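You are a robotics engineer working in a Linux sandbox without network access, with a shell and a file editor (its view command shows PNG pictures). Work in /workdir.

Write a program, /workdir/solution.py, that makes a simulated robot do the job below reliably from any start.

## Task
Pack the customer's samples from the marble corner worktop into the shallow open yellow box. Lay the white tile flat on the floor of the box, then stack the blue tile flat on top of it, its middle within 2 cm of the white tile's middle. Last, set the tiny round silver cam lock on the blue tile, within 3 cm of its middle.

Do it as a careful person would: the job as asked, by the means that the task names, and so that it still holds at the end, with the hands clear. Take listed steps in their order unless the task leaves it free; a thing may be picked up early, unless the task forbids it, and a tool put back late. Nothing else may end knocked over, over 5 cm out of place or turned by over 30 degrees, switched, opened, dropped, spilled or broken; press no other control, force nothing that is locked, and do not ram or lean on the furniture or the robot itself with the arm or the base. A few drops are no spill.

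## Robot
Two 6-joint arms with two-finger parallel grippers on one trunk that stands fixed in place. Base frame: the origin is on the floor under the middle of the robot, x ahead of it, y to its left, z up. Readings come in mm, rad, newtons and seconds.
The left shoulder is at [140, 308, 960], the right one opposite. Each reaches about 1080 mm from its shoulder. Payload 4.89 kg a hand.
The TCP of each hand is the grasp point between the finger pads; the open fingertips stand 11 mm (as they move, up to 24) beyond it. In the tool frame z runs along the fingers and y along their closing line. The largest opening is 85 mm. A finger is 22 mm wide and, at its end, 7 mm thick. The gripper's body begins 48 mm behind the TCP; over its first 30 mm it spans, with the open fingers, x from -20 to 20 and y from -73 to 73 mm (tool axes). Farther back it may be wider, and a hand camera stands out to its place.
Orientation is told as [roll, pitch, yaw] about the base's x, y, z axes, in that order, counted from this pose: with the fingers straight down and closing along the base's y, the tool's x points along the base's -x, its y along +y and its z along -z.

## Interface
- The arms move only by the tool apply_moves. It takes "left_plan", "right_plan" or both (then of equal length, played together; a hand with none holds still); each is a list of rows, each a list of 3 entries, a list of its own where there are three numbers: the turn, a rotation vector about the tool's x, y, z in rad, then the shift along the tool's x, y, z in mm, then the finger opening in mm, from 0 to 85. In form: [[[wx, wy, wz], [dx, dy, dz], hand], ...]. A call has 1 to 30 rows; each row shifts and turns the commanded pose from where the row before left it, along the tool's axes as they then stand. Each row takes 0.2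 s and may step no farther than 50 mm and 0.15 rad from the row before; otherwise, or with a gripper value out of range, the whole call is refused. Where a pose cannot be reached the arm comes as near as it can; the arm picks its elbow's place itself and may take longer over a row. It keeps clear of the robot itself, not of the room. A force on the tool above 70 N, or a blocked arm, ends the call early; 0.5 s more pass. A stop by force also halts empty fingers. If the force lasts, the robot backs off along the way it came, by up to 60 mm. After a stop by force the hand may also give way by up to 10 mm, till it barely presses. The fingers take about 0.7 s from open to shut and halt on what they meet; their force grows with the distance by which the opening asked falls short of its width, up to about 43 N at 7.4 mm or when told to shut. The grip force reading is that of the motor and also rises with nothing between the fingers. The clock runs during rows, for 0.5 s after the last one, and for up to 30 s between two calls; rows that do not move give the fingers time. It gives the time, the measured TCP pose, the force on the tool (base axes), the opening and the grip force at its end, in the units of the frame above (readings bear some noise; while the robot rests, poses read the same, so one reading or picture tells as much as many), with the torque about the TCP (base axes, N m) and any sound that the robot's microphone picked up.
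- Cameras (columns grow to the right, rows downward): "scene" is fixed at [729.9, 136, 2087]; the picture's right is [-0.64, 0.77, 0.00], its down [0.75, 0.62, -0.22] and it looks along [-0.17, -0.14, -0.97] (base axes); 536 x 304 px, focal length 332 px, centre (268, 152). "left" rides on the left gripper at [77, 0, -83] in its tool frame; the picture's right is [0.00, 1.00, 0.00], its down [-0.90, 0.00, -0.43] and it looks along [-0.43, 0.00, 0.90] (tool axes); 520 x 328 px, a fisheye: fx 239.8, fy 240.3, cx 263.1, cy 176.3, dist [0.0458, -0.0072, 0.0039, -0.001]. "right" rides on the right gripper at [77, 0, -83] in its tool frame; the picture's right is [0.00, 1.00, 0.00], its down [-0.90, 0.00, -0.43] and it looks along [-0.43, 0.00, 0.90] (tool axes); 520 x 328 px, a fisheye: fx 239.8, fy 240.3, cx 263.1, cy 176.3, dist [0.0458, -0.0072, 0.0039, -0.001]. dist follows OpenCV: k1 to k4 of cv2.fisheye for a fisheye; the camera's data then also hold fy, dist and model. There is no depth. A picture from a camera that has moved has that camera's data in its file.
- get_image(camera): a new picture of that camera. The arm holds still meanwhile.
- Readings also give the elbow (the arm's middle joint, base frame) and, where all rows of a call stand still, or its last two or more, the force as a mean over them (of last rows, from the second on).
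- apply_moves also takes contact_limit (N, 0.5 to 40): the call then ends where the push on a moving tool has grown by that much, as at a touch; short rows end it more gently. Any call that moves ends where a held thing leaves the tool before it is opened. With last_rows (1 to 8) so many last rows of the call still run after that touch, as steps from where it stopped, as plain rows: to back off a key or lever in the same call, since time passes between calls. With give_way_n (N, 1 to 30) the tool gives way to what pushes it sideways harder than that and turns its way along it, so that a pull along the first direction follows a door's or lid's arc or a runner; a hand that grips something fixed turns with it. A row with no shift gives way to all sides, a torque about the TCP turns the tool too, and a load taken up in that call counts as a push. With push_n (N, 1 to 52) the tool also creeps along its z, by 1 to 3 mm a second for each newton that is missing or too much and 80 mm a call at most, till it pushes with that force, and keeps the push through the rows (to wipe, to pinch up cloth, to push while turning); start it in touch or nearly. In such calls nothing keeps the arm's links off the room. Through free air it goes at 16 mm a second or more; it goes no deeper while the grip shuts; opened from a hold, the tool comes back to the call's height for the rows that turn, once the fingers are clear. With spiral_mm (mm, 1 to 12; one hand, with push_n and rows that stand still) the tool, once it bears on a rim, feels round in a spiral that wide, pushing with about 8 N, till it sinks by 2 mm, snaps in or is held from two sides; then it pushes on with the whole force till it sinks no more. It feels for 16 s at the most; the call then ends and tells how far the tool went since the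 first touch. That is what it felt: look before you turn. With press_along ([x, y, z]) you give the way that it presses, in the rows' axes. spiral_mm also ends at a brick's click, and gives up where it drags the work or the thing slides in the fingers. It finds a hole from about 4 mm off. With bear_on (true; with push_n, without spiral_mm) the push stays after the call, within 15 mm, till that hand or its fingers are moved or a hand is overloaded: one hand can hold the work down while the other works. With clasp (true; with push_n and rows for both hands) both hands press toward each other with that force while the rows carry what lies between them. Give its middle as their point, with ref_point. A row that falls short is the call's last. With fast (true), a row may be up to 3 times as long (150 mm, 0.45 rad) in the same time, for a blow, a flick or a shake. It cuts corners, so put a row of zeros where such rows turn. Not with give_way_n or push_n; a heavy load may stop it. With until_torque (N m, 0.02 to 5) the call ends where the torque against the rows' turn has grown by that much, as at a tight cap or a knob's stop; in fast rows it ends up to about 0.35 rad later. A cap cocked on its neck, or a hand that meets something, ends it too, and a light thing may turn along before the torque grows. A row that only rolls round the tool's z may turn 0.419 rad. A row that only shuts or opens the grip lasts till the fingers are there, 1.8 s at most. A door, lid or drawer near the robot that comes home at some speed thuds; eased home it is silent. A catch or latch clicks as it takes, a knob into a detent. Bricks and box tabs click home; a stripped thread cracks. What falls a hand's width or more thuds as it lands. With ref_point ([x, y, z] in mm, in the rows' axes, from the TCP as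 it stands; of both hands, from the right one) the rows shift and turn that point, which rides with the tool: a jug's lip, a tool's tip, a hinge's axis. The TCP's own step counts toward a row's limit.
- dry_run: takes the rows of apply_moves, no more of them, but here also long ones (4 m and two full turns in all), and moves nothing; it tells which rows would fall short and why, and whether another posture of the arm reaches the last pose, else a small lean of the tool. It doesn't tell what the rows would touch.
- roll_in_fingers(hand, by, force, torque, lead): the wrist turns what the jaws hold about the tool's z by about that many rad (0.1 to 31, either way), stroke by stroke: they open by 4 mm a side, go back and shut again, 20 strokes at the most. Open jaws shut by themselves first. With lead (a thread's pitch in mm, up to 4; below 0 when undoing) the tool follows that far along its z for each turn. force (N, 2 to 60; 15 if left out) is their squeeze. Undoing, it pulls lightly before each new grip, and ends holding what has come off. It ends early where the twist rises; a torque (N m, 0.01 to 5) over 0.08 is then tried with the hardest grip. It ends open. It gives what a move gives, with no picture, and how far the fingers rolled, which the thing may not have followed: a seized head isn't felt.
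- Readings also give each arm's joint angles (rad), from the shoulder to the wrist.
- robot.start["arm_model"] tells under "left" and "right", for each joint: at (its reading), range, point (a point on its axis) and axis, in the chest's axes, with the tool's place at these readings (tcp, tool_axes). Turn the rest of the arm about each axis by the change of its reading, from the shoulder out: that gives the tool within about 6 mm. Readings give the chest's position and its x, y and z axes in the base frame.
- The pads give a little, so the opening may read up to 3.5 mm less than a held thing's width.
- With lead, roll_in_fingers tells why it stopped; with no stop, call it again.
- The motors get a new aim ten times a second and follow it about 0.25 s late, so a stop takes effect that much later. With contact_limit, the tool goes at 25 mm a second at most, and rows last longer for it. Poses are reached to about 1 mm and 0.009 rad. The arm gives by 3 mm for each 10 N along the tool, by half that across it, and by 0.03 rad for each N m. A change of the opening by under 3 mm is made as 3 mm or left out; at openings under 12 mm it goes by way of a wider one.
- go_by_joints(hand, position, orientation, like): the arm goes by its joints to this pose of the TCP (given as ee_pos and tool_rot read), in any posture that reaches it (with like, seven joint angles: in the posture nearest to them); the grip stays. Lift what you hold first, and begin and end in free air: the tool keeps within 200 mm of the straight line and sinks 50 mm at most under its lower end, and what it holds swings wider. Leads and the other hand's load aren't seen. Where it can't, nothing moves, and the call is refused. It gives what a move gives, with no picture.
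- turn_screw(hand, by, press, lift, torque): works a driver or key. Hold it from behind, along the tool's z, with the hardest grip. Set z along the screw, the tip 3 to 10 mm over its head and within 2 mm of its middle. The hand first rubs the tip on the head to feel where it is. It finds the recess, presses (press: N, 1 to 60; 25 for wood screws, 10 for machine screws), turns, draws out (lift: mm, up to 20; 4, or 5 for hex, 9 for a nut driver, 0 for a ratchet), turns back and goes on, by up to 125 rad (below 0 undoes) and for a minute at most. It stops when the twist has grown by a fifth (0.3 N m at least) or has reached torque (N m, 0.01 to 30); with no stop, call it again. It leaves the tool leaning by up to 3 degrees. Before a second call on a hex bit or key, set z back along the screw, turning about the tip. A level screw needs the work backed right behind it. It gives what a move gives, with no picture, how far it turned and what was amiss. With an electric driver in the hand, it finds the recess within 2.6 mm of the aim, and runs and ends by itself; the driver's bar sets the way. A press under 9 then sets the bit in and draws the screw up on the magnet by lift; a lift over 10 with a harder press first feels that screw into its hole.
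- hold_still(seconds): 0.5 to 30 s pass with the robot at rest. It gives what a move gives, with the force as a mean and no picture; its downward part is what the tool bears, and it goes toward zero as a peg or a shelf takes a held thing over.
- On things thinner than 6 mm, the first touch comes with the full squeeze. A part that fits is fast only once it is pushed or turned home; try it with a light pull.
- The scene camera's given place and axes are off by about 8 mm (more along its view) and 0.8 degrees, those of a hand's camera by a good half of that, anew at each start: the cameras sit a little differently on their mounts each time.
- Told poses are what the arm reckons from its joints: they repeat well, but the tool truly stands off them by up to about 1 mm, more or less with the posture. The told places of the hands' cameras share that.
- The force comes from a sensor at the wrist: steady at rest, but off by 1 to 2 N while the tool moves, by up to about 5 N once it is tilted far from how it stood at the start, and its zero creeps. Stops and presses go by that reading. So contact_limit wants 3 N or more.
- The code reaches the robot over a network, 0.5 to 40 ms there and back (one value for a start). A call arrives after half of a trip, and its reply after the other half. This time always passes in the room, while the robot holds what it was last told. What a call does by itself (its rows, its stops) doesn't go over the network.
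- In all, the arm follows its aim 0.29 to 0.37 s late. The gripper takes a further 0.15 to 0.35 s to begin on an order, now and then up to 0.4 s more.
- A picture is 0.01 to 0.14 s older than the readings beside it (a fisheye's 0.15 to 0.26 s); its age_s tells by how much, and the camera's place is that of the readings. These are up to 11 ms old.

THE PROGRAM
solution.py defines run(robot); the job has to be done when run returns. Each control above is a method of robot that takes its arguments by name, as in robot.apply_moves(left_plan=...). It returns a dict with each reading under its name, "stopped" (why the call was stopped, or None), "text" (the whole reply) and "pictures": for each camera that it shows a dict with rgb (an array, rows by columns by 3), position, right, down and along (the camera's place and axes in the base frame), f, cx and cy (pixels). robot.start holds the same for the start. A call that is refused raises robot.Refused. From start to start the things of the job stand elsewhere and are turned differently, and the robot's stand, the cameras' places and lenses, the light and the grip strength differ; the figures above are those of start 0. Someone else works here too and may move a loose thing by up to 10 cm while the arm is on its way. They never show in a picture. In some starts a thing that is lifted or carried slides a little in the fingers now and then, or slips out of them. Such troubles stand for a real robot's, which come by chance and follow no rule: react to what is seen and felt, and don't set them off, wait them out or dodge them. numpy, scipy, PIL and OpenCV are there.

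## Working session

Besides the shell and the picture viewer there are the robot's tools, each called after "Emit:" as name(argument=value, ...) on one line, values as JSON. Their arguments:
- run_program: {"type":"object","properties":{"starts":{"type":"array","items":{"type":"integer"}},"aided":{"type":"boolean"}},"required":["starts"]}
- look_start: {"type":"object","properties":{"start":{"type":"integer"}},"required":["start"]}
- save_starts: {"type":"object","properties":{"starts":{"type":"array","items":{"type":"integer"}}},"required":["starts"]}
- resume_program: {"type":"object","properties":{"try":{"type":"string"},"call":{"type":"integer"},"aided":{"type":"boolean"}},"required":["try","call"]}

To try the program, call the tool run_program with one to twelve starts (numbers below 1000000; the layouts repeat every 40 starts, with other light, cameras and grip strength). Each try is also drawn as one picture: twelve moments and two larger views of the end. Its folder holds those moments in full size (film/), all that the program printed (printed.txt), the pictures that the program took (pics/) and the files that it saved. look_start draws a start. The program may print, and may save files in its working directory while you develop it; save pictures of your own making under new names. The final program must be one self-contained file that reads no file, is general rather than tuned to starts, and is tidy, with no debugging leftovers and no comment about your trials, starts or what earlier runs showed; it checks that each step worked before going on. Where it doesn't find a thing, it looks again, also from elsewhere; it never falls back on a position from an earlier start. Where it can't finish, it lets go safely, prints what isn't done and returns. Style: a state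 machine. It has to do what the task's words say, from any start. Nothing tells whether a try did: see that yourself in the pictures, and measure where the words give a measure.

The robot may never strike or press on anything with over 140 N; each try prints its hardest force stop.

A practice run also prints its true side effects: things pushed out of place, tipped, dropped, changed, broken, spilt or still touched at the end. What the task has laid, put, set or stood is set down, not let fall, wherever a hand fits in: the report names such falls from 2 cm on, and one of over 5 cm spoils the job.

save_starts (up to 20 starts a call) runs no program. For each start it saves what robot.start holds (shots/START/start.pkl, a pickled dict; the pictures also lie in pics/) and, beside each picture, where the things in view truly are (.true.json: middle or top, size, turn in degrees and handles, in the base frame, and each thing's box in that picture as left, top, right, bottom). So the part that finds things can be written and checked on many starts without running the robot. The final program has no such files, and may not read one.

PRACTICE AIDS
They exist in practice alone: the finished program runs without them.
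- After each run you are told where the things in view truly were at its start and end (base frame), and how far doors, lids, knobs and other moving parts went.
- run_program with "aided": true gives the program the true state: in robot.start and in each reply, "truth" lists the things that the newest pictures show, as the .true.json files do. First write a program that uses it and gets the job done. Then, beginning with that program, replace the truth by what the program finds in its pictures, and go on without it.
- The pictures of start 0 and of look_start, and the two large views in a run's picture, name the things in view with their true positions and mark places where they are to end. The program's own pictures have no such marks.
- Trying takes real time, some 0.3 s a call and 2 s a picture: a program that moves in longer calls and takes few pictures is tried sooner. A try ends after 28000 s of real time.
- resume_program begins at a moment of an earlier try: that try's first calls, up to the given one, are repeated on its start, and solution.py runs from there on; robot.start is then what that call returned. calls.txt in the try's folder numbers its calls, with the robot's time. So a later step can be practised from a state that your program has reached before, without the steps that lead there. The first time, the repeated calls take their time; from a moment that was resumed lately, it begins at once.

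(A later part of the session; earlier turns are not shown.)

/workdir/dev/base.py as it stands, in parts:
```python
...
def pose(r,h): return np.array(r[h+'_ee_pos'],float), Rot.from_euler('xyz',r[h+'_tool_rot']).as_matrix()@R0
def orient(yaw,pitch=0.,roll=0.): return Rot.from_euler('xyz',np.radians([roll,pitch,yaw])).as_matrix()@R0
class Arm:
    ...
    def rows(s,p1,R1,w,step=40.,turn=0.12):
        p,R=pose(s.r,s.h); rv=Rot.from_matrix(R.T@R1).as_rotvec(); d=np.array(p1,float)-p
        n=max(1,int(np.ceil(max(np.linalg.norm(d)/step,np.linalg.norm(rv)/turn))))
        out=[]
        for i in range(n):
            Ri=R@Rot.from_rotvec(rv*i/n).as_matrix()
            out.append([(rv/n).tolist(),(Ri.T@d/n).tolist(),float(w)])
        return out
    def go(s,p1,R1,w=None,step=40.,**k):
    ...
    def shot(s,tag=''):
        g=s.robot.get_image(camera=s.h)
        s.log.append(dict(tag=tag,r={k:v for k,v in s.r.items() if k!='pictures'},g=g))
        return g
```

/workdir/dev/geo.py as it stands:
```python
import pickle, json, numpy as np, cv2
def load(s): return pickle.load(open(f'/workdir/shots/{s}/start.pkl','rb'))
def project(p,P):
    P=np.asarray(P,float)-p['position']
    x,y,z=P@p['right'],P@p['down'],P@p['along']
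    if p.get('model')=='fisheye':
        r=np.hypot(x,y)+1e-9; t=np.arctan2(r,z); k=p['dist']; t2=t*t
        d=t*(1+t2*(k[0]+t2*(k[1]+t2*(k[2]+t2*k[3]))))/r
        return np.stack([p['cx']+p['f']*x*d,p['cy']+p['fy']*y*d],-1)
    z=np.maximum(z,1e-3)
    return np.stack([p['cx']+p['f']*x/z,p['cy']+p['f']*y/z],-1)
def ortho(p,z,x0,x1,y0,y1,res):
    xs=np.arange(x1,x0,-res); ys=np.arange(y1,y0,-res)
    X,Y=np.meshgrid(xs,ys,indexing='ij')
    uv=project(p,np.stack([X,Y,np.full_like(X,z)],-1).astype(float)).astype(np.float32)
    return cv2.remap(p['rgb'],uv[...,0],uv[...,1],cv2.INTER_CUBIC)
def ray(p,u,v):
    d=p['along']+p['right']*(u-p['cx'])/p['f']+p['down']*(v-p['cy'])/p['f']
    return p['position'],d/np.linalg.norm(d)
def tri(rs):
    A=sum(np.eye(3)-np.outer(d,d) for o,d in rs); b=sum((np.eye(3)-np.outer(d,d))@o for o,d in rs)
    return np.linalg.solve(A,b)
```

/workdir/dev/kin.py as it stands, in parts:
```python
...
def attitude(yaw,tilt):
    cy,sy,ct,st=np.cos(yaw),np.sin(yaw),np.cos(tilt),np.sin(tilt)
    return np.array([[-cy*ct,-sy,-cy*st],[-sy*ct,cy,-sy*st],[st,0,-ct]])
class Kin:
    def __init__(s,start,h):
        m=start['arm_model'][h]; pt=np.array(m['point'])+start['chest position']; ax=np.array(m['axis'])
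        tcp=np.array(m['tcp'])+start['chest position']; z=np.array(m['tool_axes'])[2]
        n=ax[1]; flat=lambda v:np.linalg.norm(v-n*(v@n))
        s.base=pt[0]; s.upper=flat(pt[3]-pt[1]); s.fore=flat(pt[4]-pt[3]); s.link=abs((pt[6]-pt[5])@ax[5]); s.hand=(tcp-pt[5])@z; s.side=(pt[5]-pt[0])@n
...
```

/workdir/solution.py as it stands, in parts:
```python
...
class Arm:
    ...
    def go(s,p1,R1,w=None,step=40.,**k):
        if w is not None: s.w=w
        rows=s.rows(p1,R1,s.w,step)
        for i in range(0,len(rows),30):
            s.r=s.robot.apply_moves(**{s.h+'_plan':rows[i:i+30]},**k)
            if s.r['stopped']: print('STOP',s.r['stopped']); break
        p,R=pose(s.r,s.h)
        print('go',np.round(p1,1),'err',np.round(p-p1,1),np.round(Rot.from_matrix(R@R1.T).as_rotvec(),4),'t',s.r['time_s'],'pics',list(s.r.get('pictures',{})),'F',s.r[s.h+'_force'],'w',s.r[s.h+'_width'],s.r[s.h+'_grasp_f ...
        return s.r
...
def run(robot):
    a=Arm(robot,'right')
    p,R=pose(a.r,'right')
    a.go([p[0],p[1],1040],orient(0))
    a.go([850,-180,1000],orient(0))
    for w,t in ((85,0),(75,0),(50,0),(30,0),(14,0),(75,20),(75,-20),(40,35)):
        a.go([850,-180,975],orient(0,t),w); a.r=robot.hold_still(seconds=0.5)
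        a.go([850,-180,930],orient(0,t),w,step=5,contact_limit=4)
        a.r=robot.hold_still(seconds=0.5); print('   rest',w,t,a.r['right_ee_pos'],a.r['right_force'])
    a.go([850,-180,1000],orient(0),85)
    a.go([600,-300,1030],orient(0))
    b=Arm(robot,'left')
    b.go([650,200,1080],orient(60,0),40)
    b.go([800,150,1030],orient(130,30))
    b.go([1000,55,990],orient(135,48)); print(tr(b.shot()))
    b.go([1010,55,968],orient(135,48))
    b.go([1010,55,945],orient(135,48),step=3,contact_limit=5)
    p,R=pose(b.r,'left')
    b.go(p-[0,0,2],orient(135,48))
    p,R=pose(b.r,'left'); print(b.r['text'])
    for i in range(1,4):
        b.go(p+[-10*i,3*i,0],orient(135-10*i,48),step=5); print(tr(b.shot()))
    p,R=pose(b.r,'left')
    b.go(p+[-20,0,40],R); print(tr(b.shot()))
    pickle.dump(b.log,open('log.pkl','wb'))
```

View /workdir/runs/003_start19/film.png

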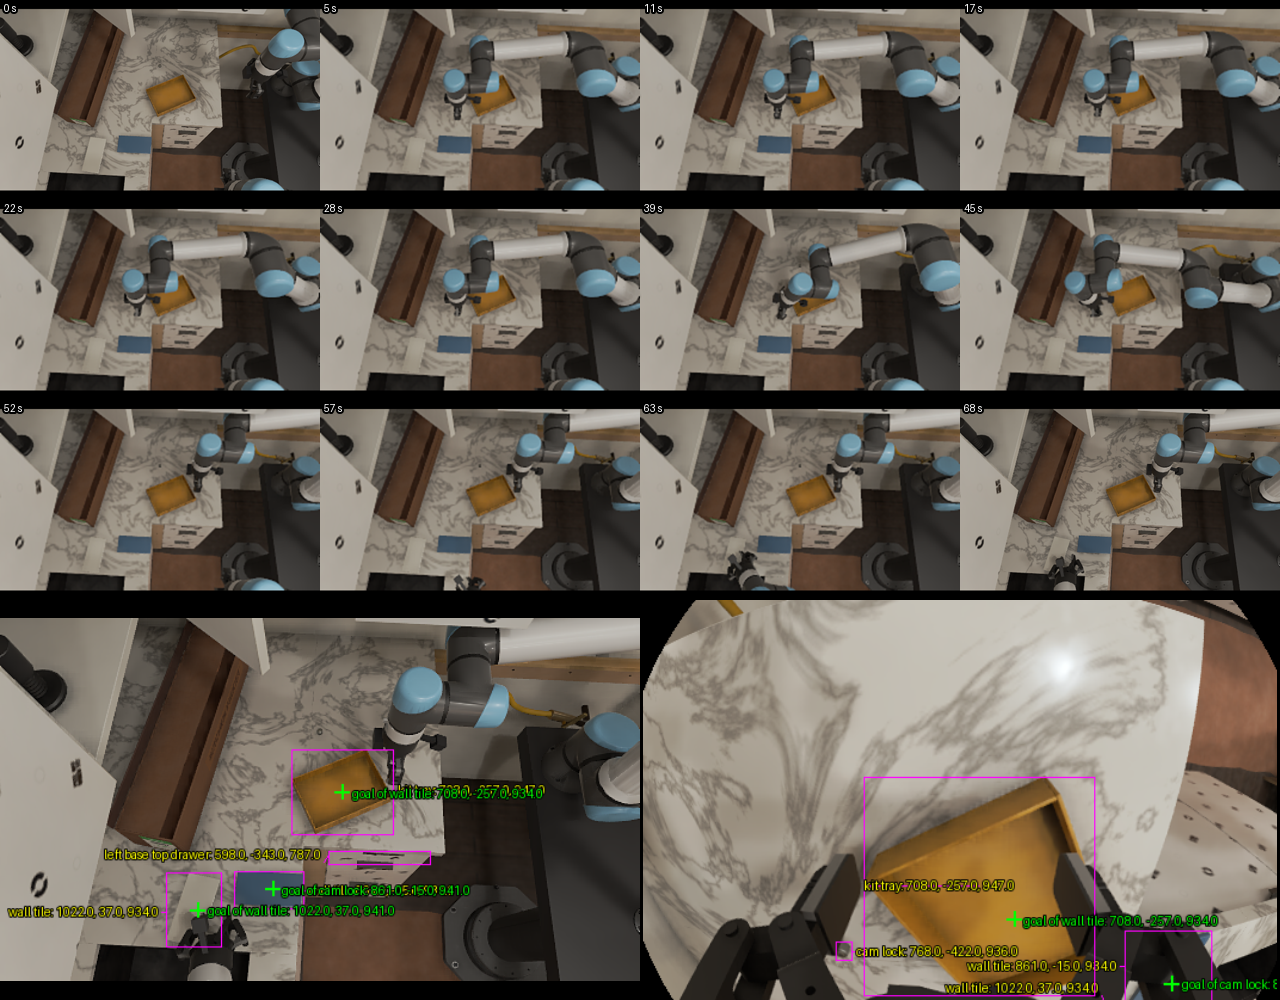

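```bash
cd /workdir; cat dev/base.py > solution.py; cat >> solution.py <<'E'
def tr(r): return [(t['centre'],t.get('yaw'),t.get('tilt')) for t in r['truth'] if 'centre' in t and t['name'] in('wall tile',)][:1]
def rel(b,robot,d,dyaw,n,**k):
    p,R=pose(b.r,b.h); rows=[]
    rv=R.T@np.array([0,0,np.radians(dyaw)])/n
    for i in range(n):
        Ri=R@Rot.from_rotvec(rv*i).as_matrix()
        rows.append([rv.tolist(),(Ri.T@np.array(d,float)/n).tolist(),b.w])
    b.r=robot.apply_moves(**{b.h+'_plan':rows},**k)
    print('rel',d,dyaw,b.r['stopped'],b.r[b.h+'_ee_pos'],np.round(np.degrees(b.r[b.h+'_tool_rot']),1),b.r[b.h+'_force'],b.r[b.h+'_ft_torque'],b.r[b.h+'_width'],tr(b.shot()))
def run(robot):
    b=Arm(robot,'left')
    b.go([650,200,1080],orient(60,0),40)
    b.go([800,150,1030],orient(130,30))
    b.go([1015,45,990],orient(160,48)); print(tr(b.shot()))
    b.go([1022,42,968],orient(160,48))
    b.go([1022,42,945],orient(160,48),step=3,contact_limit=5)
    rel(b,robot,[0,0,-2.5],0,1)
    for i in range(2): rel(b,robot,[-10,0,0],0,2)
    for i in range(3): rel(b,robot,[0,0,0],-10,3)
    for i in range(2): rel(b,robot,[0,-10,0],10,3)
    for i in range(1): rel(b,robot,[10,10,0],0,3)
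    rel(b,robot,[-10,0,30],0,2)
    c,yaw,_=tr(b.shot())[0]
    al=np.array([-np.sin(np.radians(yaw)),np.cos(np.radians(yaw)),0]); al*=np.sign(al[1]); ac=np.array([al[1],-al[0],0])
    tip=np.array(c)+al*58+ac*(37.5+14); tip[2]=932
    R=orient(150,50); low=R@np.array([-11,0,23.7])
    b.go(tip-low+[0,0,25],R,0.); b.r=robot.hold_still(seconds=1)
    b.go(tip-low,R,step=4,contact_limit=5)
    for i in range(8): rel(b,robot,np.round(-ac*10,1),0,2)
    rel(b,robot,[0,0,30],0,2)
    pickle.dump(b.log,open('log.pkl','wb'))
E
```

```text
(no output)
```

Emit:
run_program(starts=[19], aided=true)

```text
start 19: the program ran to its end; ended at 37 s after 48 calls; force stops 0; side effects: none; picture: runs/004_start19/film.png
truly, at the start (base frame, mm): wall tile middle [1034.0, 38.0, 934.0], turned 175.0 degrees; kit tray top [708.0, -257.0, 934.0], turned -153.0 degrees; wall tile middle [861.0, -15.0, 934.0], turned -90.0 degrees; cam lock middle [768.0, -422.0, 936.0], turned 84.0 degrees; kit tray middle [708.0, -257.0, 947.0], turned -153.0 degrees; left base top drawer middle [598.0, -343.0, 787.0], slid to 0.0 (shut 0.0, open 380.0)
truly, at the end (base frame, mm): wall tile middle [981.0, 32.0, 934.0], turned -157.0 degrees; kit tray top [708.0, -257.0, 934.0], turned -153.0 degrees; wall tile middle [861.0, -15.0, 934.0], turned -90.0 degrees; cam lock middle [768.0, -422.0, 936.0], turned 84.0 degrees; kit tray middle [708.0, -257.0, 947.0], turned -153.0 degrees; left base top drawer middle [598.0, -343.0, 787.0], slid to 0.0 (shut 0.0, open 380.0)
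truly, parts that move: left base top drawer slides from 0 (shut) to 380 (open) mm: 0 at the start, 0 to 0 on the way, 0 at the end
, -0.03, -0.05] 40.4 [([1016.0, 38.0, 934.0], 175.0, 0)]
rel [0, 0, 0] -10 None [1001.7, 42.8, 962.2] [  0.   48.1 130.2] [-0.3, 0.2, 2.5] [0.07, 0.06, -0.03] 40.4 [([1016.0, 38.0, 934.0], 175.0, 0)]
rel [0, -10, 0] 10 None [1001.9, 32.6, 962.1] [1.000e-01 4.800e+01 1.401e+02] [0.7, 1.3, 2.6] [0.08, -0.02, -0.01] 40.4 [([1017.0, 36.0, 934.0], 175.0, 0)]
rel [0, -10, 0] 10 None [1002.4, 23.7, 962.3] [  0.   48.1 150.1] [-1.2, 2.0, 4.0] [0.0, 0.02, -0.05] 40.4 [([1018.0, 34.0, 934.0], 176.0, 0)]
rel [10, 10, 0] 0 None [1011.5, 31.0, 962.2] [  0.   48.2 150. ] [-1.8, -1.5, 3.6] [0.03, -0.02, 0.0] 40.4 [([1026.0, 41.0, 934.0], 176.0, 0)]
rel [-10, 0, 30] 0 None [1002.2, 32.1, 989.3] [1.000e-01 4.800e+01 1.501e+02] [1.0, -0.9, -1.4] [0.08, 0.01, 0.02] 40.4 [([1026.0, 41.0, 934.0], 176.0, 0)]
go [1071.8  100.8  980.7] err [-0.4 -0.7  1.2] [ 0.0008  0.0014 -0.003 ] t 23.7 pics [] F [0.3, -0.6, -1.1] w 0.0 29.4
go [1071.8  100.8  955.7] err [ 0.2 -0.4  0.8] [ 0.0009 -0.0009 -0.0005] t 27.3 pics [] F [0.6, -0.8, -0.8] w 0.0 29.7
rel [-10.    0.7  -0. ] 0 None [1061.8, 101.2, 956.6] [ -0.2  50.1 149.9] [2.1, 0.3, 0.8] [0.08, 0.01, 0.0] 0.0 [([1023.0, 40.0, 934.0], 177.0, 0)]
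rel [-10.    0.7  -0. ] 0 None [1052.1, 101.9, 955.7] [-1.000e-01  5.000e+01  1.499e+02] [1.6, -0.9, -1.1] [0.11, 0.06, 0.0] 0.0 [([1016.0, 39.0, 934.0], -179.0, 0)]
rel [-10.    0.7  -0. ] 0 None [1042.0, 103.0, 956.1] [-1.000e-01  5.000e+01  1.499e+02] [1.5, -0.7, -0.8] [0.12, 0.01, 0.04] 0.0 [([1009.0, 39.0, 934.0], -175.0, 0)]
rel [-10.    0.7  -0. ] 0 None [1032.4, 103.9, 956.3] [-1.000e-01  5.000e+01  1.499e+02] [1.1, -0.9, -0.9] [0.15, 0.04, 0.04] 0.0 [([1003.0, 38.0, 934.0], -172.0, 0)]
rel [-10.    0.7  -0. ] 0 None [1021.6, 104.3, 956.9] [-1.000e-01  5.000e+01  1.499e+02] [1.6, -0.6, -0.8] [0.09, 0.0, 0.01] 0.0 [([997.0, 36.0, 934.0], -168.0, 0)]
rel [-10.    0.7  -0. ] 0 None [1012.2, 104.9, 957.1] [-1.000e-01  5.010e+01  1.499e+02] [2.8, -1.6, 1.0] [0.11, 0.02, 0.02] 0.0 [([992.0, 35.0, 934.0], -165.0, 0)]
rel [-10.    0.7  -0. ] 0 None [1001.7, 105.9, 956.6] [-1.000e-01  5.000e+01  1.499e+02] [1.1, -1.1, -1.1] [0.13, 0.03, 0.04] 0.0 [([986.0, 34.0, 934.0], -161.0, 0)]
rel [-10.    0.7  -0. ] 0 None [991.2, 106.8, 957.5] [-1.000e-01  5.010e+01  1.499e+02] [2.0, -1.1, 1.0] [0.13, 0.03, 0.03] 0.0 [([981.0, 32.0, 934.0], -157.0, 0)]
rel [0, 0, 30] 0 None [991.1, 106.6, 986.1] [-1.000e-01  4.990e+01  1.499e+02] [0.6, -0.9, -1.4] [0.1, -0.05, 0.03] 0.0 [([981.0, 32.0, 934.0], -157.0, 0)]
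```

```bash
cd /workdir; cut -c1-200 runs/004_start19/printed.txt
```

```text
go [ 650  200 1080] err [0.1 0.7 0.2] [-0.0038  0.0034  0.0038] t 2.5 pics [] F [-0.7, -0.5, 0.6] w 40.4 0.1
go [ 800  150 1030] err [-0.4 -0.5 -0.5] [ 0.0019 -0.0029 -0.0059] t 5.5 pics [] F [0.4, -0.4, -1.0] w 40.4 0.1
go [1015   45  990] err [0.2 0.  0.2] [ 0.0012 -0.0007  0.005 ] t 7.8 pics [] F [0.7, -0.3, -1.3] w 40.4 0.0
[([1034.0, 38.0, 934.0], 175.0, 0)]
go [1022   42  968] err [-0.1 -0.1  0.8] [ 0.0005 -0.0026 -0.004 ] t 8.6 pics [] F [0.4, -1.0, -0.8] w 40.4 0.0
STOP stopped in row 5 (left hand): the force on the tool changed by as much as was asked; the commanded pose now lies on the row's line, as far along as the tool got
go [1022   42  945] err [ 0.  -0.3 17.3] [-0.0004 -0.0012 -0.0035] t 10.2 pics [] F [0.5, -0.3, -0.1] w 40.4 0.0
rel [0, 0, -2.5] 0 None [1021.9, 41.7, 962.2] [  0.   48.3 159.8] [1.5, -0.4, 4.0] [0.02, 0.01, -0.01] 40.4 [([1034.0, 38.0, 934.0], 175.0, 0)]
rel [-10, 0, 0] 0 None [1013.3, 41.8, 962.3] [  0.   48.4 159.9] [3.9, -0.5, 3.3] [-0.06, -0.04, 0.03] 40.4 [([1025.0, 39.0, 934.0], 178.0, 0)]
rel [-10, 0, 0] 0 None [1003.1, 42.0, 962.1] [  0.   48.5 159.9] [3.9, -0.6, 3.5] [-0.02, -0.07, 0.07] 40.4 [([1016.0, 38.0, 934.0], 175.0, 0)]
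rel [0, 0, 0] -10 None [1002.5, 41.7, 962.1] [  0.   48.5 150.2] [2.9, -1.4, 2.5] [0.03, 0.02, 0.04] 40.4 [([1016.0, 38.0, 934.0], 175.0, 0)]
rel [0, 0, 0] -10 None [1002.2, 42.0, 962.1] [1.000e-01 4.810e+01 1.402e+02] [2.3, -1.2, 1.4] [0.05, -0.03, -0.05] 40.4 [([1016.0, 38.0, 934.0], 175.0, 0)]
rel [0, 0, 0] -10 None [1001.7, 42.8, 962.2] [  0.   48.1 130.2] [-0.3, 0.2, 2.5] [0.07, 0.06, -0.03] 40.4 [([1016.0, 38.0, 934.0], 175.0, 0)]
rel [0, -10, 0] 10 None [1001.9, 32.6, 962.1] [1.000e-01 4.800e+01 1.401e+02] [0.7, 1.3, 2.6] [0.08, -0.02, -0.01] 40.4 [([1017.0, 36.0, 934.0], 175.0, 0)]
rel [0, -10, 0] 10 None [1002.4, 23.7, 962.3] [  0.   48.1 150.1] [-1.2, 2.0, 4.0] [0.0, 0.02, -0.05] 40.4 [([1018.0, 34.0, 934.0], 176.0, 0)]
rel [10, 10, 0] 0 None [1011.5, 31.0, 962.2] [  0.   48.2 150. ] [-1.8, -1.5, 3.6] [0.03, -0.02, 0.0] 40.4 [([1026.0, 41.0, 934.0], 176.0, 0)]
rel [-10, 0, 30] 0 None [1002.2, 32.1, 989.3] [1.000e-01 4.800e+01 1.501e+02] [1.0, -0.9, -1.4] [0.08, 0.01, 0.02] 40.4 [([1026.0, 41.0, 934.0], 176.0, 0)]
go [1071.8  100.8  980.7] err [-0.4 -0.7  1.2] [ 0.0008  0.0014 -0.003 ] t 23.7 pics [] F [0.3, -0.6, -1.1] w 0.0 29.4
go [1071.8  100.8  955.7] err [ 0.2 -0.4  0.8] [ 0.0009 -0.0009 -0.0005] t 27.3 pics [] F [0.6, -0.8, -0.8] w 0.0 29.7
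rel [-10.    0.7  -0. ] 0 None [1061.8, 101.2, 956.6] [ -0.2  50.1 149.9] [2.1, 0.3, 0.8] [0.08, 0.01, 0.0] 0.0 [([1023.0, 40.0, 934.0], 177.0, 0)]
rel [-10.    0.7  -0. ] 0 None [1052.1, 101.9, 955.7] [-1.000e-01  5.000e+01  1.499e+02] [1.6, -0.9, -1.1] [0.11, 0.06, 0.0] 0.0 [([1016.0, 39.0, 934.0], -179.0, 0)]
rel [-10.    0.7  -0. ] 0 None [1042.0, 103.0, 956.1] [-1.000e-01  5.000e+01  1.499e+02] [1.5, -0.7, -0.8] [0.12, 0.01, 0.04] 0.0 [([1009.0, 39.0, 934.0], -175.0, 0)]
rel [-10.    0.7  -0. ] 0 None [1032.4, 103.9, 956.3] [-1.000e-01  5.000e+01  1.499e+02] [1.1, -0.9, -0.9] [0.15, 0.04, 0.04] 0.0 [([1003.0, 38.0, 934.0], -172.0, 0)]
rel [-10.    0.7  -0. ] 0 None [1021.6, 104.3, 956.9] [-1.000e-01  5.000e+01  1.499e+02] [1.6, -0.6, -0.8] [0.09, 0.0, 0.01] 0.0 [([997.0, 36.0, 934.0], -168.0, 0)]
rel [-10.    0.7  -0. ] 0 None [1012.2, 104.9, 957.1] [-1.000e-01  5.010e+01  1.499e+02] [2.8, -1.6, 1.0] [0.11, 0.02, 0.02] 0.0 [([992.0, 35.0, 934.0], -165.0, 0)]
rel [-10.    0.7  -0. ] 0 None [1001.7, 105.9, 956.6] [-1.000e-01  5.000e+01  1.499e+02] [1.1, -1.1, -1.1] [0.13, 0.03, 0.04] 0.0 [([986.0, 34.0, 934.0], -161.0, 0)]
rel [-10.    0.7  -0. ] 0 None [991.2, 106.8, 957.5] [-1.000e-01  5.010e+01  1.499e+02] [2.0, -1.1, 1.0] [0.13, 0.03, 0.03] 0.0 [([981.0, 32.0, 934.0], -157.0, 0)]
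rel [0, 0, 30] 0 None [991.1, 106.6, 986.1] [-1.000e-01  4.990e+01  1.499e+02] [0.6, -0.9, -1.4] [0.1, -0.05, 0.03] 0.0 [([981.0, 32.0, 934.0], -157.0, 0)]
```

```bash
cd /workdir; cat > dev/truth.py <<'E'
import json, numpy as np, re
LAY={0:[(895,3,66),(794,-235,-90),(788,-474),(591,-308,62)],1:[(820,72,-90),(659,-152,-90),(668,-296),(509,-397,-141)],
2:[(930,65,130),(1001,-116,-90),(865,-260),(665,-436,137)],3:[(925,47,63),(750,-74,-90),(639,-465),(448,-218,119)],
4:[(858,22,-165),(834,-156,-90),(753,-263),(622,-274,74)],5:[(1025,45,62),(750,-206,-90),(683,-459),(529,-309,57)],
6:[(987,49,75),(764,-230,-90),(586,-345),None],7:[(752,53,67),(755,-292,-90),(677,-431),(477,-210,132)],
8:[(947,44,-105),(849,-77,-90),(667,-456),(698,-280,147)],9:[(839,84,-20),(839,-159,-90),(772,-219),(742,-361,-27)],
10:[(894,66,-75),(904,-158,-90),(819,-418),(624,-338,-52)],11:[(940,76,-96),(786,-154,-90),(599,-183),(691,-342,-166)],
12:[(851,97,-4),(934,-56,-90),None,None],13:[(844,52,171),(785,-161,-90),(697,-244),(639,-343,179)],
14:[(833,43,159),(862,-118,-90),(800,-209),(561,-418,127)],15:[(949,27,-138),(630,-151,-90),(511,-443),(650,-376,-78)],
16:[(905,48,108),(802,-159,-90),(668,-390),(546,-226,159)],17:[(909,67,-114),(953,-183,-90),(807,-158),(645,-412,115)],
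18:[(964,36,-82),(717,-276,-90),(665,-459),(475,-219,172)],19:[(1034,38,175),(861,-15,-90),(768,-422),(708,-257,-153)]}
E
python3 -c "
import sys; sys.path.insert(0,'dev')
from geo import *; from kin import *; from truth import LAY
st=load(0)
for s,l in LAY.items():
  out=[]
  for h in ('right','left'):
   k=Kin(st,h)
   for t in l[:2 if h=='right' else 1]:
    best=None
    for f in (0,np.pi):
      yaw=np.radians(t[2]+90)+f
      for tilt in (0,-10,10,-20,20,-25,25,30,35):
        for off in (0,15,30,45,-15,-30,-45):
          p=np.array([t[0]+off*np.cos(yaw),t[1]+off*np.sin(yaw),948.]); R=attitude(yaw,np.radians(tilt))
          az,m,roll=k.ik(p+[0,0,15],R)
          if m>8 and abs(roll)<3.0:
            c=abs(tilt)/10+abs(off)/15
            if best is None or c<best[0]: best=(round(c,1),tilt,off,int(m))
    out.append(best)
  print(s,l[0],out)
"
```

```text
0 (895, 3, 66) [(2.0, 20, 0, 11), (0.0, 0, 0, 126), (2.0, -10, -15, 17)]
1 (820, 72, -90) [(1.0, -10, 0, 22), (0.0, 0, 0, 221), (0.0, 0, 0, 51)]
2 (930, 65, 130) [(3.0, 30, 0, 20), (3.0, 30, 0, 22), (3.0, 30, 0, 11)]
3 (925, 47, 63) [(6.5, 35, 45, 11), (0.0, 0, 0, 112), (2.0, 10, 15, 8)]
4 (858, 22, -165) [(3.5, 35, 0, 11), (0.0, 0, 0, 68), (1.0, -10, 0, 27)]
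5 (1025, 45, 62) [None, (0.0, 0, 0, 159), (4.5, 35, 15, 14)]
6 (987, 49, 75) [None, (0.0, 0, 0, 153), (3.5, -25, -15, 15)]
7 (752, 53, 67) [(0.0, 0, 0, 49), (0.0, 0, 0, 174), (0.0, 0, 0, 101)]
8 (947, 44, -105) [(5.5, 35, 30, 16), (0.0, 0, 0, 28), (2.0, -20, 0, 15)]
9 (839, 84, -20) [(2.0, -10, -15, 10), (0.0, 0, 0, 65), (0.0, 0, 0, 39)]
10 (894, 66, -75) [(2.0, -20, 0, 11), (1.0, 0, -15, 19), (1.0, -10, 0, 19)]
11 (940, 76, -96) [(4.5, 35, 15, 9), (0.0, 0, 0, 111), (2.0, -20, 0, 31)]
12 (851, 97, -4) [(2.5, -25, 0, 12), (2.0, -20, 0, 25), (0.0, 0, 0, 33)]
13 (844, 52, 171) [(2.0, 10, 15, 12), (0.0, 0, 0, 114), (0.0, 0, 0, 22)]
14 (833, 43, 159) [(1.0, 10, 0, 24), (0.0, 0, 0, 31), (0.0, 0, 0, 28)]
15 (949, 27, -138) [None, (0.0, 0, 0, 245), (2.5, -25, 0, 18)]
16 (905, 48, 108) [(2.0, -20, 0, 11), (0.0, 0, 0, 98), (2.0, 10, 15, 11)]
17 (909, 67, -114) [(5.5, 35, 30, 13), (1.0, -10, 0, 10), (1.0, -10, 0, 16)]
18 (964, 36, -82) [(3.5, 35, 0, 14), (0.0, 0, 0, 206), (3.0, 30, 0, 17)]
19 (1034, 38, 175) [None, (1.0, -10, 0, 32), None]
```

```bash
cd /workdir; cat > dev/aided.py <<'E'
import numpy as np, cv2, pickle, itertools
from scipy.spatial.transform import Rotation as Rot
rad=np.radians
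R0=np.diag([-1.,1.,-1.])
def wrap(a,period=2*np.pi): return (a+period/2)%period-period/2
def heading(a): return np.array([np.cos(a),np.sin(a)])
def attitude(yaw,tilt):
    cy,sy,ct,st=np.cos(yaw),np.sin(yaw),np.cos(tilt),np.sin(tilt)
    return np.array([[-cy*ct,-sy,-cy*st],[-sy*ct,cy,-sy*st],[st,0,-ct]])
def tip(w): return np.interp(w,[0,14,30,50,75,85],[23.7,23.7,23.1,20.5,14.0,10.4])
def drop(w,tilt): return tip(w)*np.cos(tilt)+11*abs(np.sin(tilt))
LOG=[]; T={}
class Arm:
    def __init__(s,robot,h):
        s.robot=robot; s.h=h; s.r=start=robot.start; s.w=85.
        m=start['arm_model'][h]; pt=np.array(m['point'])+start['chest position']; ax=np.array(m['axis'])
        tcp=np.array(m['tcp'])+start['chest position']; z=np.array(m['tool_axes'])[2]
        n=ax[1]; flat=lambda v:np.linalg.norm(v-n*(v@n))
        s.base=pt[0]; s.span=flat(pt[3]-pt[1])+flat(pt[4]-pt[3]); s.link=abs((pt[6]-pt[5])@ax[5]); s.hand=(tcp-pt[5])@z; s.side=(pt[5]-pt[0])@n
    def ik(s,q):
        R=attitude(q[3],q[4]); z=R[:,2]; w=q[:3]-s.hand*z-s.base
        az=np.arctan2(w[1],w[0])-np.arcsin(s.side/np.hypot(w[0],w[1]))
        n=np.array([-np.sin(az),np.cos(az),0]); a=np.cross(z,n); a/=np.linalg.norm(a)
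        return az,s.span-np.linalg.norm(w-s.link*a-s.side*n),np.arctan2(a@R[:,1],-a@R[:,0])
    def ok(s,q,m=8): _,a,b=s.ik(q); return a>m and abs(b)<3.0
    def unwound(s,q):
        q=np.array(q,float); az=s.ik(q)[0]; q[3]=az+wrap(q[3]-az); return q
    def frame(s): return np.array(s.r[s.h+'_ee_pos'],float), Rot.from_euler('xyz',s.r[s.h+'_tool_rot']).as_matrix()@R0
    def pose(s):
        _,t,y=s.r[s.h+'_tool_rot']; return s.unwound([*s.r[s.h+'_ee_pos'],y,t])
    def go(s,goal,w=None,step=40.,turn=0.13,**k):
        if w is not None: s.w=float(w)
        a=s.pose(); b=s.unwound(goal); p,R=s.frame()
        n=max(1,int(np.ceil(max(np.linalg.norm(b[:3]-a[:3])/step,np.linalg.norm(b[3:]-a[3:])/turn))))
        rows=[]
        for i in range(1,n+1):
            q=a+(b-a)*i/n; R1=attitude(*q[3:])
            rows.append([Rot.from_matrix(R.T@R1).as_rotvec().tolist(),(R.T@(q[:3]-p)).tolist(),s.w]); p,R=q[:3],R1
        for i in range(0,n,30):
            s.r=s.robot.apply_moves(**{s.h+'_plan':rows[i:i+30]},**k)
            if s.r['stopped']:
                if 'as was asked' not in s.r['stopped']: print('STOP',s.r['time_s'],s.r['stopped'],s.r[s.h+'_width'],s.r['text'].split('chest axes')[1][60:])
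                break
        e=s.pose()-b
        if not s.r['stopped'] and np.abs(e[:3]).max()>2.5: print('short',np.round(b,2),np.round(e,2))
        return s.r['stopped']
    def shot(s,tag):
        g=s.robot.get_image(camera=s.h); upd(g['truth'])
        LOG.append(dict(tag=tag,hand=s.h,frame=s.frame(),width=s.r[s.h+'_width'],pic=g['pictures'][s.h],truth={k:dict(v) for k,v in T.items()},time=s.r['time_s']))
    def grip(s,w):
        s.w=float(w); s.r=s.robot.apply_moves(**{s.h+'_plan':[[[0,0,0],[0,0,0],s.w]]})
        return s.r[s.h+'_width']
def upd(tr):
    tiles=[t for t in tr if t['name']=='wall tile']; new={}
    if len(tiles)==2: new['white'],new['blue']=tiles
    elif tiles:
        t=tiles[0]; c=[k for k in('white','blue') if k in T]
        new[min(c,key=lambda k:np.linalg.norm(np.subtract(T[k]['centre'],t['centre']))) if len(c)==2 else 'white' if t['centre'][1]>-5 else 'blue']=t
    for t in tr:
        if t['name']=='cam lock': new['lock']=t
        if t['name']=='kit tray' and 'centre' in t: new['box']=t
    T.update(new)
def xya(k): t=T[k]; return np.array([*t['centre'][:2],rad(t['yaw']+(0 if k=='box' else 90))])
def show(): return {k:(v['centre'],v['yaw'],v['tilt']) for k,v in T.items()}
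def grasp_pose(t,f,tilt,off,z,w=75):
    yaw=t[2]+f; xy=t[:2]+heading(yaw)*(off+tip(w)*np.sin(tilt))
    return np.array([*xy,z+drop(w,tilt),yaw,tilt])
def plan(a,t,w,yaws,offs):
    best=None
    for f,tilt,off in itertools.product(yaws,(0,-10,10,-20,20,-25,25,30,35),offs):
        q=grasp_pose(t,f,rad(tilt),off,930,w)
        if a.ok(q+[0,0,15,0,0]):
            c=abs(tilt)/10+abs(off)/15+abs(a.ik(q)[2])*0.2
            if best is None or c<best[0]: best=(c,f,rad(tilt),off)
    return best
def back(q,d): return q-np.r_[attitude(*q[3:])[:,2]*d,0,0]
def run(robot):
    upd(robot.start['truth'])
    a=Arm(robot,'right'); b=Arm(robot,'left')
    q=b.pose()
    if q[1]<450: b.go([430,510,q[2],0,0])
    a.r=b.r; q=a.pose(); a.go([q[0],q[1],1035,0,0])
    for x,y,z,yaw,tilt in [(570,-330,1040,-20,10),(660,-330,1030,50,0),(620,-330,1045,110,15),(550,-350,1055,160,25),(720,-330,1055,160,25),(780,-110,1055,170,25),(870,20,1055,175,28)]:
        a.go([x,y,z,rad(yaw),rad(tilt)]); a.shot('survey')
    print(show())
    for k,level in (('white',934),('blue',942),('lock',950)):
        if k!='lock' and T['white']['centre'][0]>760 and k=='blue': level=934
      
        for attempt in range(2):
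            t=xya(k); w=14 if k=='lock' else 75; op=40 if k=='lock' else 85
            g=plan(a,t,w,np.arange(8)*np.pi/4,[0]) if k=='lock' else plan(a,t,w,(0,np.pi),(0,15,30,45,-15,-30,-45))
            if g is None:
                print(k,'out of reach')
                az=np.arctan2(t[1]+420,t[0]-60); q=np.array([*(a.base[:2]+heading(az)*min(965,np.linalg.norm(t[:2]-a.base[:2])-50)),1020,az+rad(155),rad(33)])
                a.go(q,85); a.shot('look '+k); break
            q=grasp_pose(t,*g[1:],930,w); h=back(q,80); cur=a.pose()
            a.go([cur[0],cur[1],max(cur[2],1020),cur[3],cur[4]],85)
            mid=(a.pose()+a.unwound(h))/2; mid[2]=1030
            if not a.ok(mid): mid[:2]=a.base[:2]+(mid[:2]-a.base[:2])*0.88
            a.go(mid); a.go(h); a.shot('look '+k)
            if np.linalg.norm(xya(k)[:2]-t[:2])>2: print('moved',k,t,xya(k)); continue
            a.go(q+[0,0,15,0,0],op); a.grip(op)
            a.go(q-[0,0,12,0,0],step=4,contact_limit=4); z=a.pose()[2]-drop(op,g[2])
            a.go(grasp_pose(t,*g[1:],z+0.7,w)); wd=a.grip(0 if k=='lock' else 55)
            print(k,'grasp',np.round(g,2),'floor',round(z,1),'width',wd,a.r['right_grasp_force'],a.r['right_force'])
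            if a.go(a.pose()+[0,0,20,0,0],step=10): a.go(h,85); a.shot('slip '+k); print(show()); continue
            a.shot('held '+k); print('  held',T[k]['centre'],T[k]['yaw'],T[k]['tilt'],a.r['right_force'],a.r['right_ft_torque'],a.r['right_width'])
            bx=xya('box')
            opts=[a.unwound(grasp_pose(bx,f,g[2],g[3],978,w)) for f in ((0,np.pi) if k!='lock' else np.arange(4)*np.pi/2)]
            over=min((o for o in opts if a.ok(o)),key=lambda o:abs(o[3]-a.pose()[3]))
            via=(a.pose()+over)/2; via[2]=over[2]; via[1]=min(via[1],-200); via[0]=max(via[0],770) if t[1]>-120 else via[0]
            lost=False
            for p in (back(a.pose(),28),via,over):
                if a.go(p,step=25,turn=0.1): lost=True; break
            if lost:
                q=a.pose(); q[2]=1030; a.go(q,85); a.shot('slip '+k); print(show()); continue
            a.shot('over '+k); print('  over',T[k]['centre'],T[k]['yaw'],T[k]['tilt'],a.r['right_width'],'box moved' if np.linalg.norm(xya('box')[:2]-bx[:2])>2 else '')
            bx=xya('box'); over[:2]=grasp_pose(bx,over[3]-bx[2],g[2],g[3],978,w)[:2]; over[3]=over[3]+wrap(bx[2]-over[3],np.pi/2)
            a.go(over); a.go(over-[0,0,55,0,0],step=4,contact_limit=4); print('  down at',round(a.pose()[2]-drop(w,g[2]),1),a.r['right_force'])
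            a.grip(35 if k=='lock' else 84); q=a.pose(); a.go(q+[0,0,45,0,0],step=15); q[2]=1030; a.go(q,85); a.shot('placed '+k); print('  placed',T[k]['centre'],T[k]['yaw'],T[k]['tilt'],bx[:2])
            break
    pickle.dump(LOG,open('log.pkl','wb'))
E
cp dev/aided.py solution.py
```

```text
(no output)
```

Emit:
run_program(starts=[0,1,2,3], aided=true)

```text
start 0: the program ran to its end; ended at 93 s after 78 calls; force stops 0; side effects: none; picture: runs/005_start0/film.png
truly, at the start (base frame, mm): wall tile middle [895.0, 3.0, 934.0], turned 66.0 degrees; kit tray top [591.0, -308.0, 934.0], turned 62.0 degrees; wall tile middle [794.0, -235.0, 934.0], turned -90.0 degrees; cam lock middle [788.0, -474.0, 936.0], turned 30.0 degrees; kit tray middle [591.0, -308.0, 947.0], turned 62.0 degrees
truly, at the end (base frame, mm): wall tile middle [591.0, -311.0, 938.0], turned 152.0 degrees; kit tray top [591.0, -308.0, 934.0], turned 62.0 degrees; wall tile middle [591.0, -309.0, 946.0], turned -28.0 degrees; cam lock middle [592.0, -310.0, 956.0], turned 17.0 degrees; kit tray middle [591.0, -308.0, 947.0], turned 62.0 degrees; left base top drawer middle [598.0, -343.0, 787.0], slid to 0.0 (shut 0.0, open 380.0)
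truly, parts that move: left base top drawer slides from 0 (shut) to 380 (open) mm: 0 at the start, 0 to 0 on the way, 0 at the end; left base middle drawer slides from 0 (shut) to 380 (open) mm: 0 at the start, 0 to 0 on the way, 0 at the end
{'white': ([895.0, 3.0, 934.0], 66.0, 0), 'blue': ([794.0, -235.0, 934.0], -90.0, 0), 'lock': ([788.0, -474.0, 936.0], 30.0, 0), 'box': ([591.0, -308.0, 947.0], 62.0, 0)}
white grasp [ 2.16  3.14 -0.35  0.  ] floor 929.5 width 74.7 43.0 [0.1, 0.2, 0.0]
  held [895.0, 2.0, 954.0] 66.0 1 [0.7, -1.0, -2.8] [0.1, 0.04, 0.01] 74.7
  over [591.0, -309.0, 983.0] 152.0 0 74.7 
  down at 934.8 [0.5, 1.0, -1.6]
  placed [591.0, -311.0, 938.0] 152.0 0 [ 591. -308.]
blue grasp [0.01 0.   0.   0.  ] floor 930.0 width 74.7 42.9 [0.1, 0.3, 0.9]
  held [794.0, -236.0, 953.0] -90.0 0 [-0.2, 0.4, -1.7] [-0.06, -0.02, 0.0] 74.7
  over [591.0, -310.0, 981.0] -28.0 1 74.7 
  down at 943.0 [0.3, 0.5, 0.8]
  placed [591.0, -309.0, 946.0] -28.0 0 [ 591. -308.]
lock grasp [0.   3.93 0.   0.  ] floor 929.9 width 14.1 43.1 [0.0, 0.2, 0.1]
  held [788.0, -476.0, 956.0] 30.0 0 [0.1, 0.6, -0.1] [-0.08, 0.02, -0.01] 14.1
  over [592.0, -309.0, 985.0] 17.0 0 14.1 
  down at 950.5 [0.3, 0.4, 1.3]
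  placed [592.0, -310.0, 956.0] 17.0 0 [ 591. -308.]

start 1: the program ran to its end; ended at 94 s after 78 calls; force stops 0; side effects: none; picture: runs/005_start1/film.png
truly, at the start (base frame, mm): wall tile middle [820.0, 72.0, 934.0], turned -90.0 degrees; kit tray top [509.0, -397.0, 934.0], turned -141.0 degrees; wall tile middle [659.0, -152.0, 934.0], turned -90.0 degrees; cam lock middle [668.0, -296.0, 936.0], turned 169.0 degrees; kit tray middle [509.0, -397.0, 947.0], turned -141.0 degrees; left base top drawer middle [548.0, -343.0, 787.0], slid to 0.0 (shut 0.0, open 380.0)
truly, at the end (base frame, mm): wall tile middle [510.0, -397.0, 938.0], turned -51.0 degrees; kit tray top [509.0, -397.0, 934.0], turned -141.0 degrees; wall tile middle [510.0, -398.0, 946.0], turned -52.0 degrees; cam lock middle [508.0, -397.0, 956.0], turned 129.0 degrees; kit tray middle [509.0, -397.0, 947.0], turned -141.0 degrees; left base top drawer middle [548.0, -343.0, 787.0], slid to 0.0 (shut 0.0, open 380.0)
truly, parts that move: left base top drawer slides from 0 (shut) to 380 (open) mm: 0 at the start, 0 to 0 on the way, 0 at the end; right sink cupboard door turns from 0 (shut) to 100 (open) degrees: 0 at the start, 0 to 0 on the way, 0 at the end
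{'white': ([820.0, 72.0, 934.0], -90.0, 0), 'blue': ([659.0, -152.0, 934.0], -90.0, 0), 'lock': ([668.0, -296.0, 936.0], 169.0, 0), 'box': ([509.0, -397.0, 947.0], -141.0, 0)}
white grasp [ 1.09  0.   -0.17  0.  ] floor 930.3 width 74.8 39.8 [0.6, -0.6, 0.8]
  held [820.0, 71.0, 954.0] -90.0 0 [0.6, -0.6, -1.4] [0.08, 0.09, 0.02] 74.8
  over [510.0, -397.0, 981.0] -51.0 0 74.8 
  down at 935.2 [0.0, 0.4, -0.1]
  placed [510.0, -397.0, 938.0] -51.0 0 [ 509. -397.]
blue grasp [0.04 0.   0.   0.  ] floor 930.8 width 75.1 39.5 [0.2, 0.5, -0.2]
  held [659.0, -152.0, 955.0] -90.0 1 [0.2, 0.0, -2.2] [0.01, 0.04, -0.01] 75.1
  over [510.0, -397.0, 981.0] -51.0 0 75.1 
  down at 943.6 [-0.3, 0.2, -1.2]
  placed [510.0, -398.0, 946.0] -52.0 0 [ 509. -397.]
lock grasp [0.04 1.57 0.   0.  ] floor 930.5 width 13.9 40.4 [-0.1, 0.1, 0.2]
  held [668.0, -296.0, 956.0] 169.0 0 [0.6, 0.3, -0.8] [-0.05, 0.1, 0.0] 13.9
  over [509.0, -397.0, 983.0] 130.0 0 13.9 
  down at 951.4 [-0.1, -0.1, 0.8]
  placed [508.0, -397.0, 956.0] 129.0 0 [ 509. -397.]

start 2: the program ran to its end; ended at 100 s after 79 calls; force stops 0; side effects: none; picture: runs/005_start2/film.png
truly, at the start (base frame, mm): wall tile middle [930.0, 65.0, 934.0], turned 130.0 degrees; kit tray top [665.0, -436.0, 934.0], turned 137.0 degrees; wall tile middle [1001.0, -116.0, 934.0], turned -90.0 degrees; cam lock middle [865.0, -260.0, 936.0], turned 135.0 degrees; kit tray middle [665.0, -436.0, 947.0], turned 137.0 degrees
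truly, at the end (base frame, mm): wall tile middle [666.0, -437.0, 938.0], turned 47.0 degrees; kit tray top [665.0, -436.0, 934.0], turned 137.0 degrees; wall tile middle [666.0, -437.0, 946.0], turned -133.0 degrees; cam lock middle [664.0, -436.0, 956.0], turned 92.0 degrees; kit tray middle [665.0, -436.0, 947.0], turned 137.0 degrees; left base top drawer middle [647.0, -344.0, 787.0], slid to 0.0 (shut 0.0, open 380.0)
truly, parts that move: left base top drawer slides from 0 (shut) to 380 (open) mm: 0 at the start, 0 to 0 on the way, 0 at the end
{'white': ([930.0, 65.0, 934.0], 130.0, 0), 'blue': ([1001.0, -116.0, 934.0], -90.0, 0), 'lock': ([865.0, -260.0, 936.0], 135.0, 0), 'box': ([665.0, -436.0, 947.0], 137.0, 0)}
white grasp [ 2.57  3.14 -0.44  0.  ] floor 931.0 width 74.8 24.6 [-0.2, 0.6, -0.3]
  held [930.0, 65.0, 953.0] 130.0 1 [0.7, 0.1, -1.6] [-0.09, 0.11, -0.04] 74.8
  over [664.0, -437.0, 981.0] 46.0 0 74.8 
  down at 935.9 [1.2, -0.1, 0.0]
  placed [666.0, -437.0, 938.0] 47.0 0 [ 665. -436.]
blue grasp [ 2.54  0.   -0.44  0.  ] floor 931.1 width 74.8 25.3 [-0.4, -0.3, -0.5]
  held [1001.0, -117.0, 953.0] -90.0 1 [0.9, -0.4, -2.0] [0.0, 0.08, 0.01] 74.8
  over [664.0, -436.0, 980.0] -133.0 0 74.8 
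  down at 943.8 [1.1, -0.3, 0.1]
  placed [666.0, -437.0, 946.0] -133.0 0 [ 665. -436.]
lock grasp [0.01 2.36 0.   0.  ] floor 931.1 width 14.0 25.0 [0.2, -0.4, -0.5]
  held [865.0, -260.0, 956.0] 135.0 0 [0.7, -0.7, 0.1] [0.1, 0.09, -0.01] 14.0
  over [665.0, -437.0, 983.0] 92.0 0 14.0 
  down at 951.3 [1.1, 0.4, 1.2]
  placed [664.0, -436.0, 956.0] 92.0 0 [ 665. -436.]

start 3: the program ran to its end; ended at 109 s after 93 calls; force stops 1, the hardest at 70 N; side effects: faucet box was pushed out of place; wall tile was let fall 3 cm into its place; picture: runs/005_start3/film.png
truly, at the start (base frame, mm): wall tile middle [925.0, 47.0, 934.0], turned 63.0 degrees; kit tray top [448.0, -218.0, 934.0], turned 119.0 degrees; wall tile middle [750.0, -74.0, 934.0], turned -90.0 degrees; cam lock middle [639.0, -465.0, 936.0], turned 17.0 degrees; kit tray middle [448.0, -218.0, 947.0], turned 119.0 degrees
truly, at the end (base frame, mm): wall tile middle [840.0, -101.0, 941.0], turned 122.0 degrees; kit tray top [448.0, -218.0, 934.0], turned 119.0 degrees; wall tile middle [750.0, -74.0, 934.0], turned -90.0 degrees; cam lock middle [447.0, -219.0, 940.0], turned -16.0 degrees; kit tray middle [448.0, -218.0, 947.0], turned 119.0 degrees; left base top drawer middle [498.0, -343.0, 787.0], slid to 0.0 (shut 0.0, open 380.0)
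truly, parts that move: left base top drawer slides from 0 (shut) to 380 (open) mm: 0 at the start, 0 to 0 on the way, 0 at the end
{'white': ([925.0, 47.0, 934.0], 63.0, 0), 'blue': ([750.0, -74.0, 934.0], -90.0, 0), 'lock': ([639.0, -465.0, 936.0], 17.0, 0), 'box': ([448.0, -218.0, 947.0], 119.0, 0)}
white grasp [ 5.95  0.    0.61 30.  ] floor 931.1 width 74.8 32.0 [1.3, -0.6, -0.2]
  held [925.0, 47.0, 954.0] 63.0 0 [1.7, -1.3, -3.1] [0.05, 0.14, 0.0] 74.8
STOP 33.1 stopped in row 10 (right hand): the held thing left the tool; the commanded pose is now the measured one 55.2 , 1.0]]
stopped in row 10 (right hand): the held thing left the tool; the commanded pose is now the measured one
{'white': ([838.0, -106.0, 941.0], 128.0, 5), 'blue': ([750.0, -74.0, 934.0], -90.0, 0), 'lock': ([639.0, -465.0, 936.0], 17.0, 0), 'box': ([448.0, -218.0, 947.0], 119.0, 0)}
STOP 41.2 stopped in row 2 (right hand): the force on the tool passed its limit at 70 N (the readings are from after the stop); the commanded pose is now the measured one 85.2 , 1.0]]
stops so far: 1, the hardest at 70 N
stopped in row 2 (right hand): the force on the tool passed its limit at 70 N (the readings are from after the stop); the commanded pose is now the measured one
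white grasp [0.09 3.14 0.   0.  ] floor 994.5 width 55.2 0.0 [0.7, -1.2, 0.1]
  held [838.0, -106.0, 941.0] 128.0 5 [0.5, -0.7, -0.5] [0.07, 0.1, -0.02] 55.2
  over [838.0, -106.0, 941.0] 128.0 5 55.2 
  down at 940.3 [0.6, -0.5, 1.3]
  placed [838.0, -106.0, 941.0] 128.0 5 [ 448. -218.]
blue grasp [0.06 0.   0.   0.  ] floor 945.9 width 56.4 3.0 [-0.2, -1.2, 9.9]
short [750.9 -74.3 985.7   0.   -0. ] [-1.1   0.2  -5.5  -0.    0.01]
  held [750.0, -74.0, 934.0] -90.0 0 [-0.4, -0.6, -1.0] [0.06, -0.05, -0.03] 55.2
  over [750.0, -74.0, 934.0] -90.0 0 55.2 
  down at 940.3 [0.1, -0.7, 0.9]
  placed [750.0, -74.0, 934.0] -90.0 0 [ 448. -218.]
lock grasp [0.04 3.93 0.   0.  ] floor 931.4 width 13.9 31.7 [1.0, 0.0, 0.0]
  held [639.0, -465.0, 956.0] 17.0 0 [-0.1, -0.8, 0.2] [0.08, 0.02, 0.0] 13.9
  over [448.0, -218.0, 983.0] -16.0 0 13.9 
  down at 935.5 [0.3, -0.2, 1.2]
  placed [447.0, -219.0, 940.0] -16.0 0 [ 448. -218.]
```

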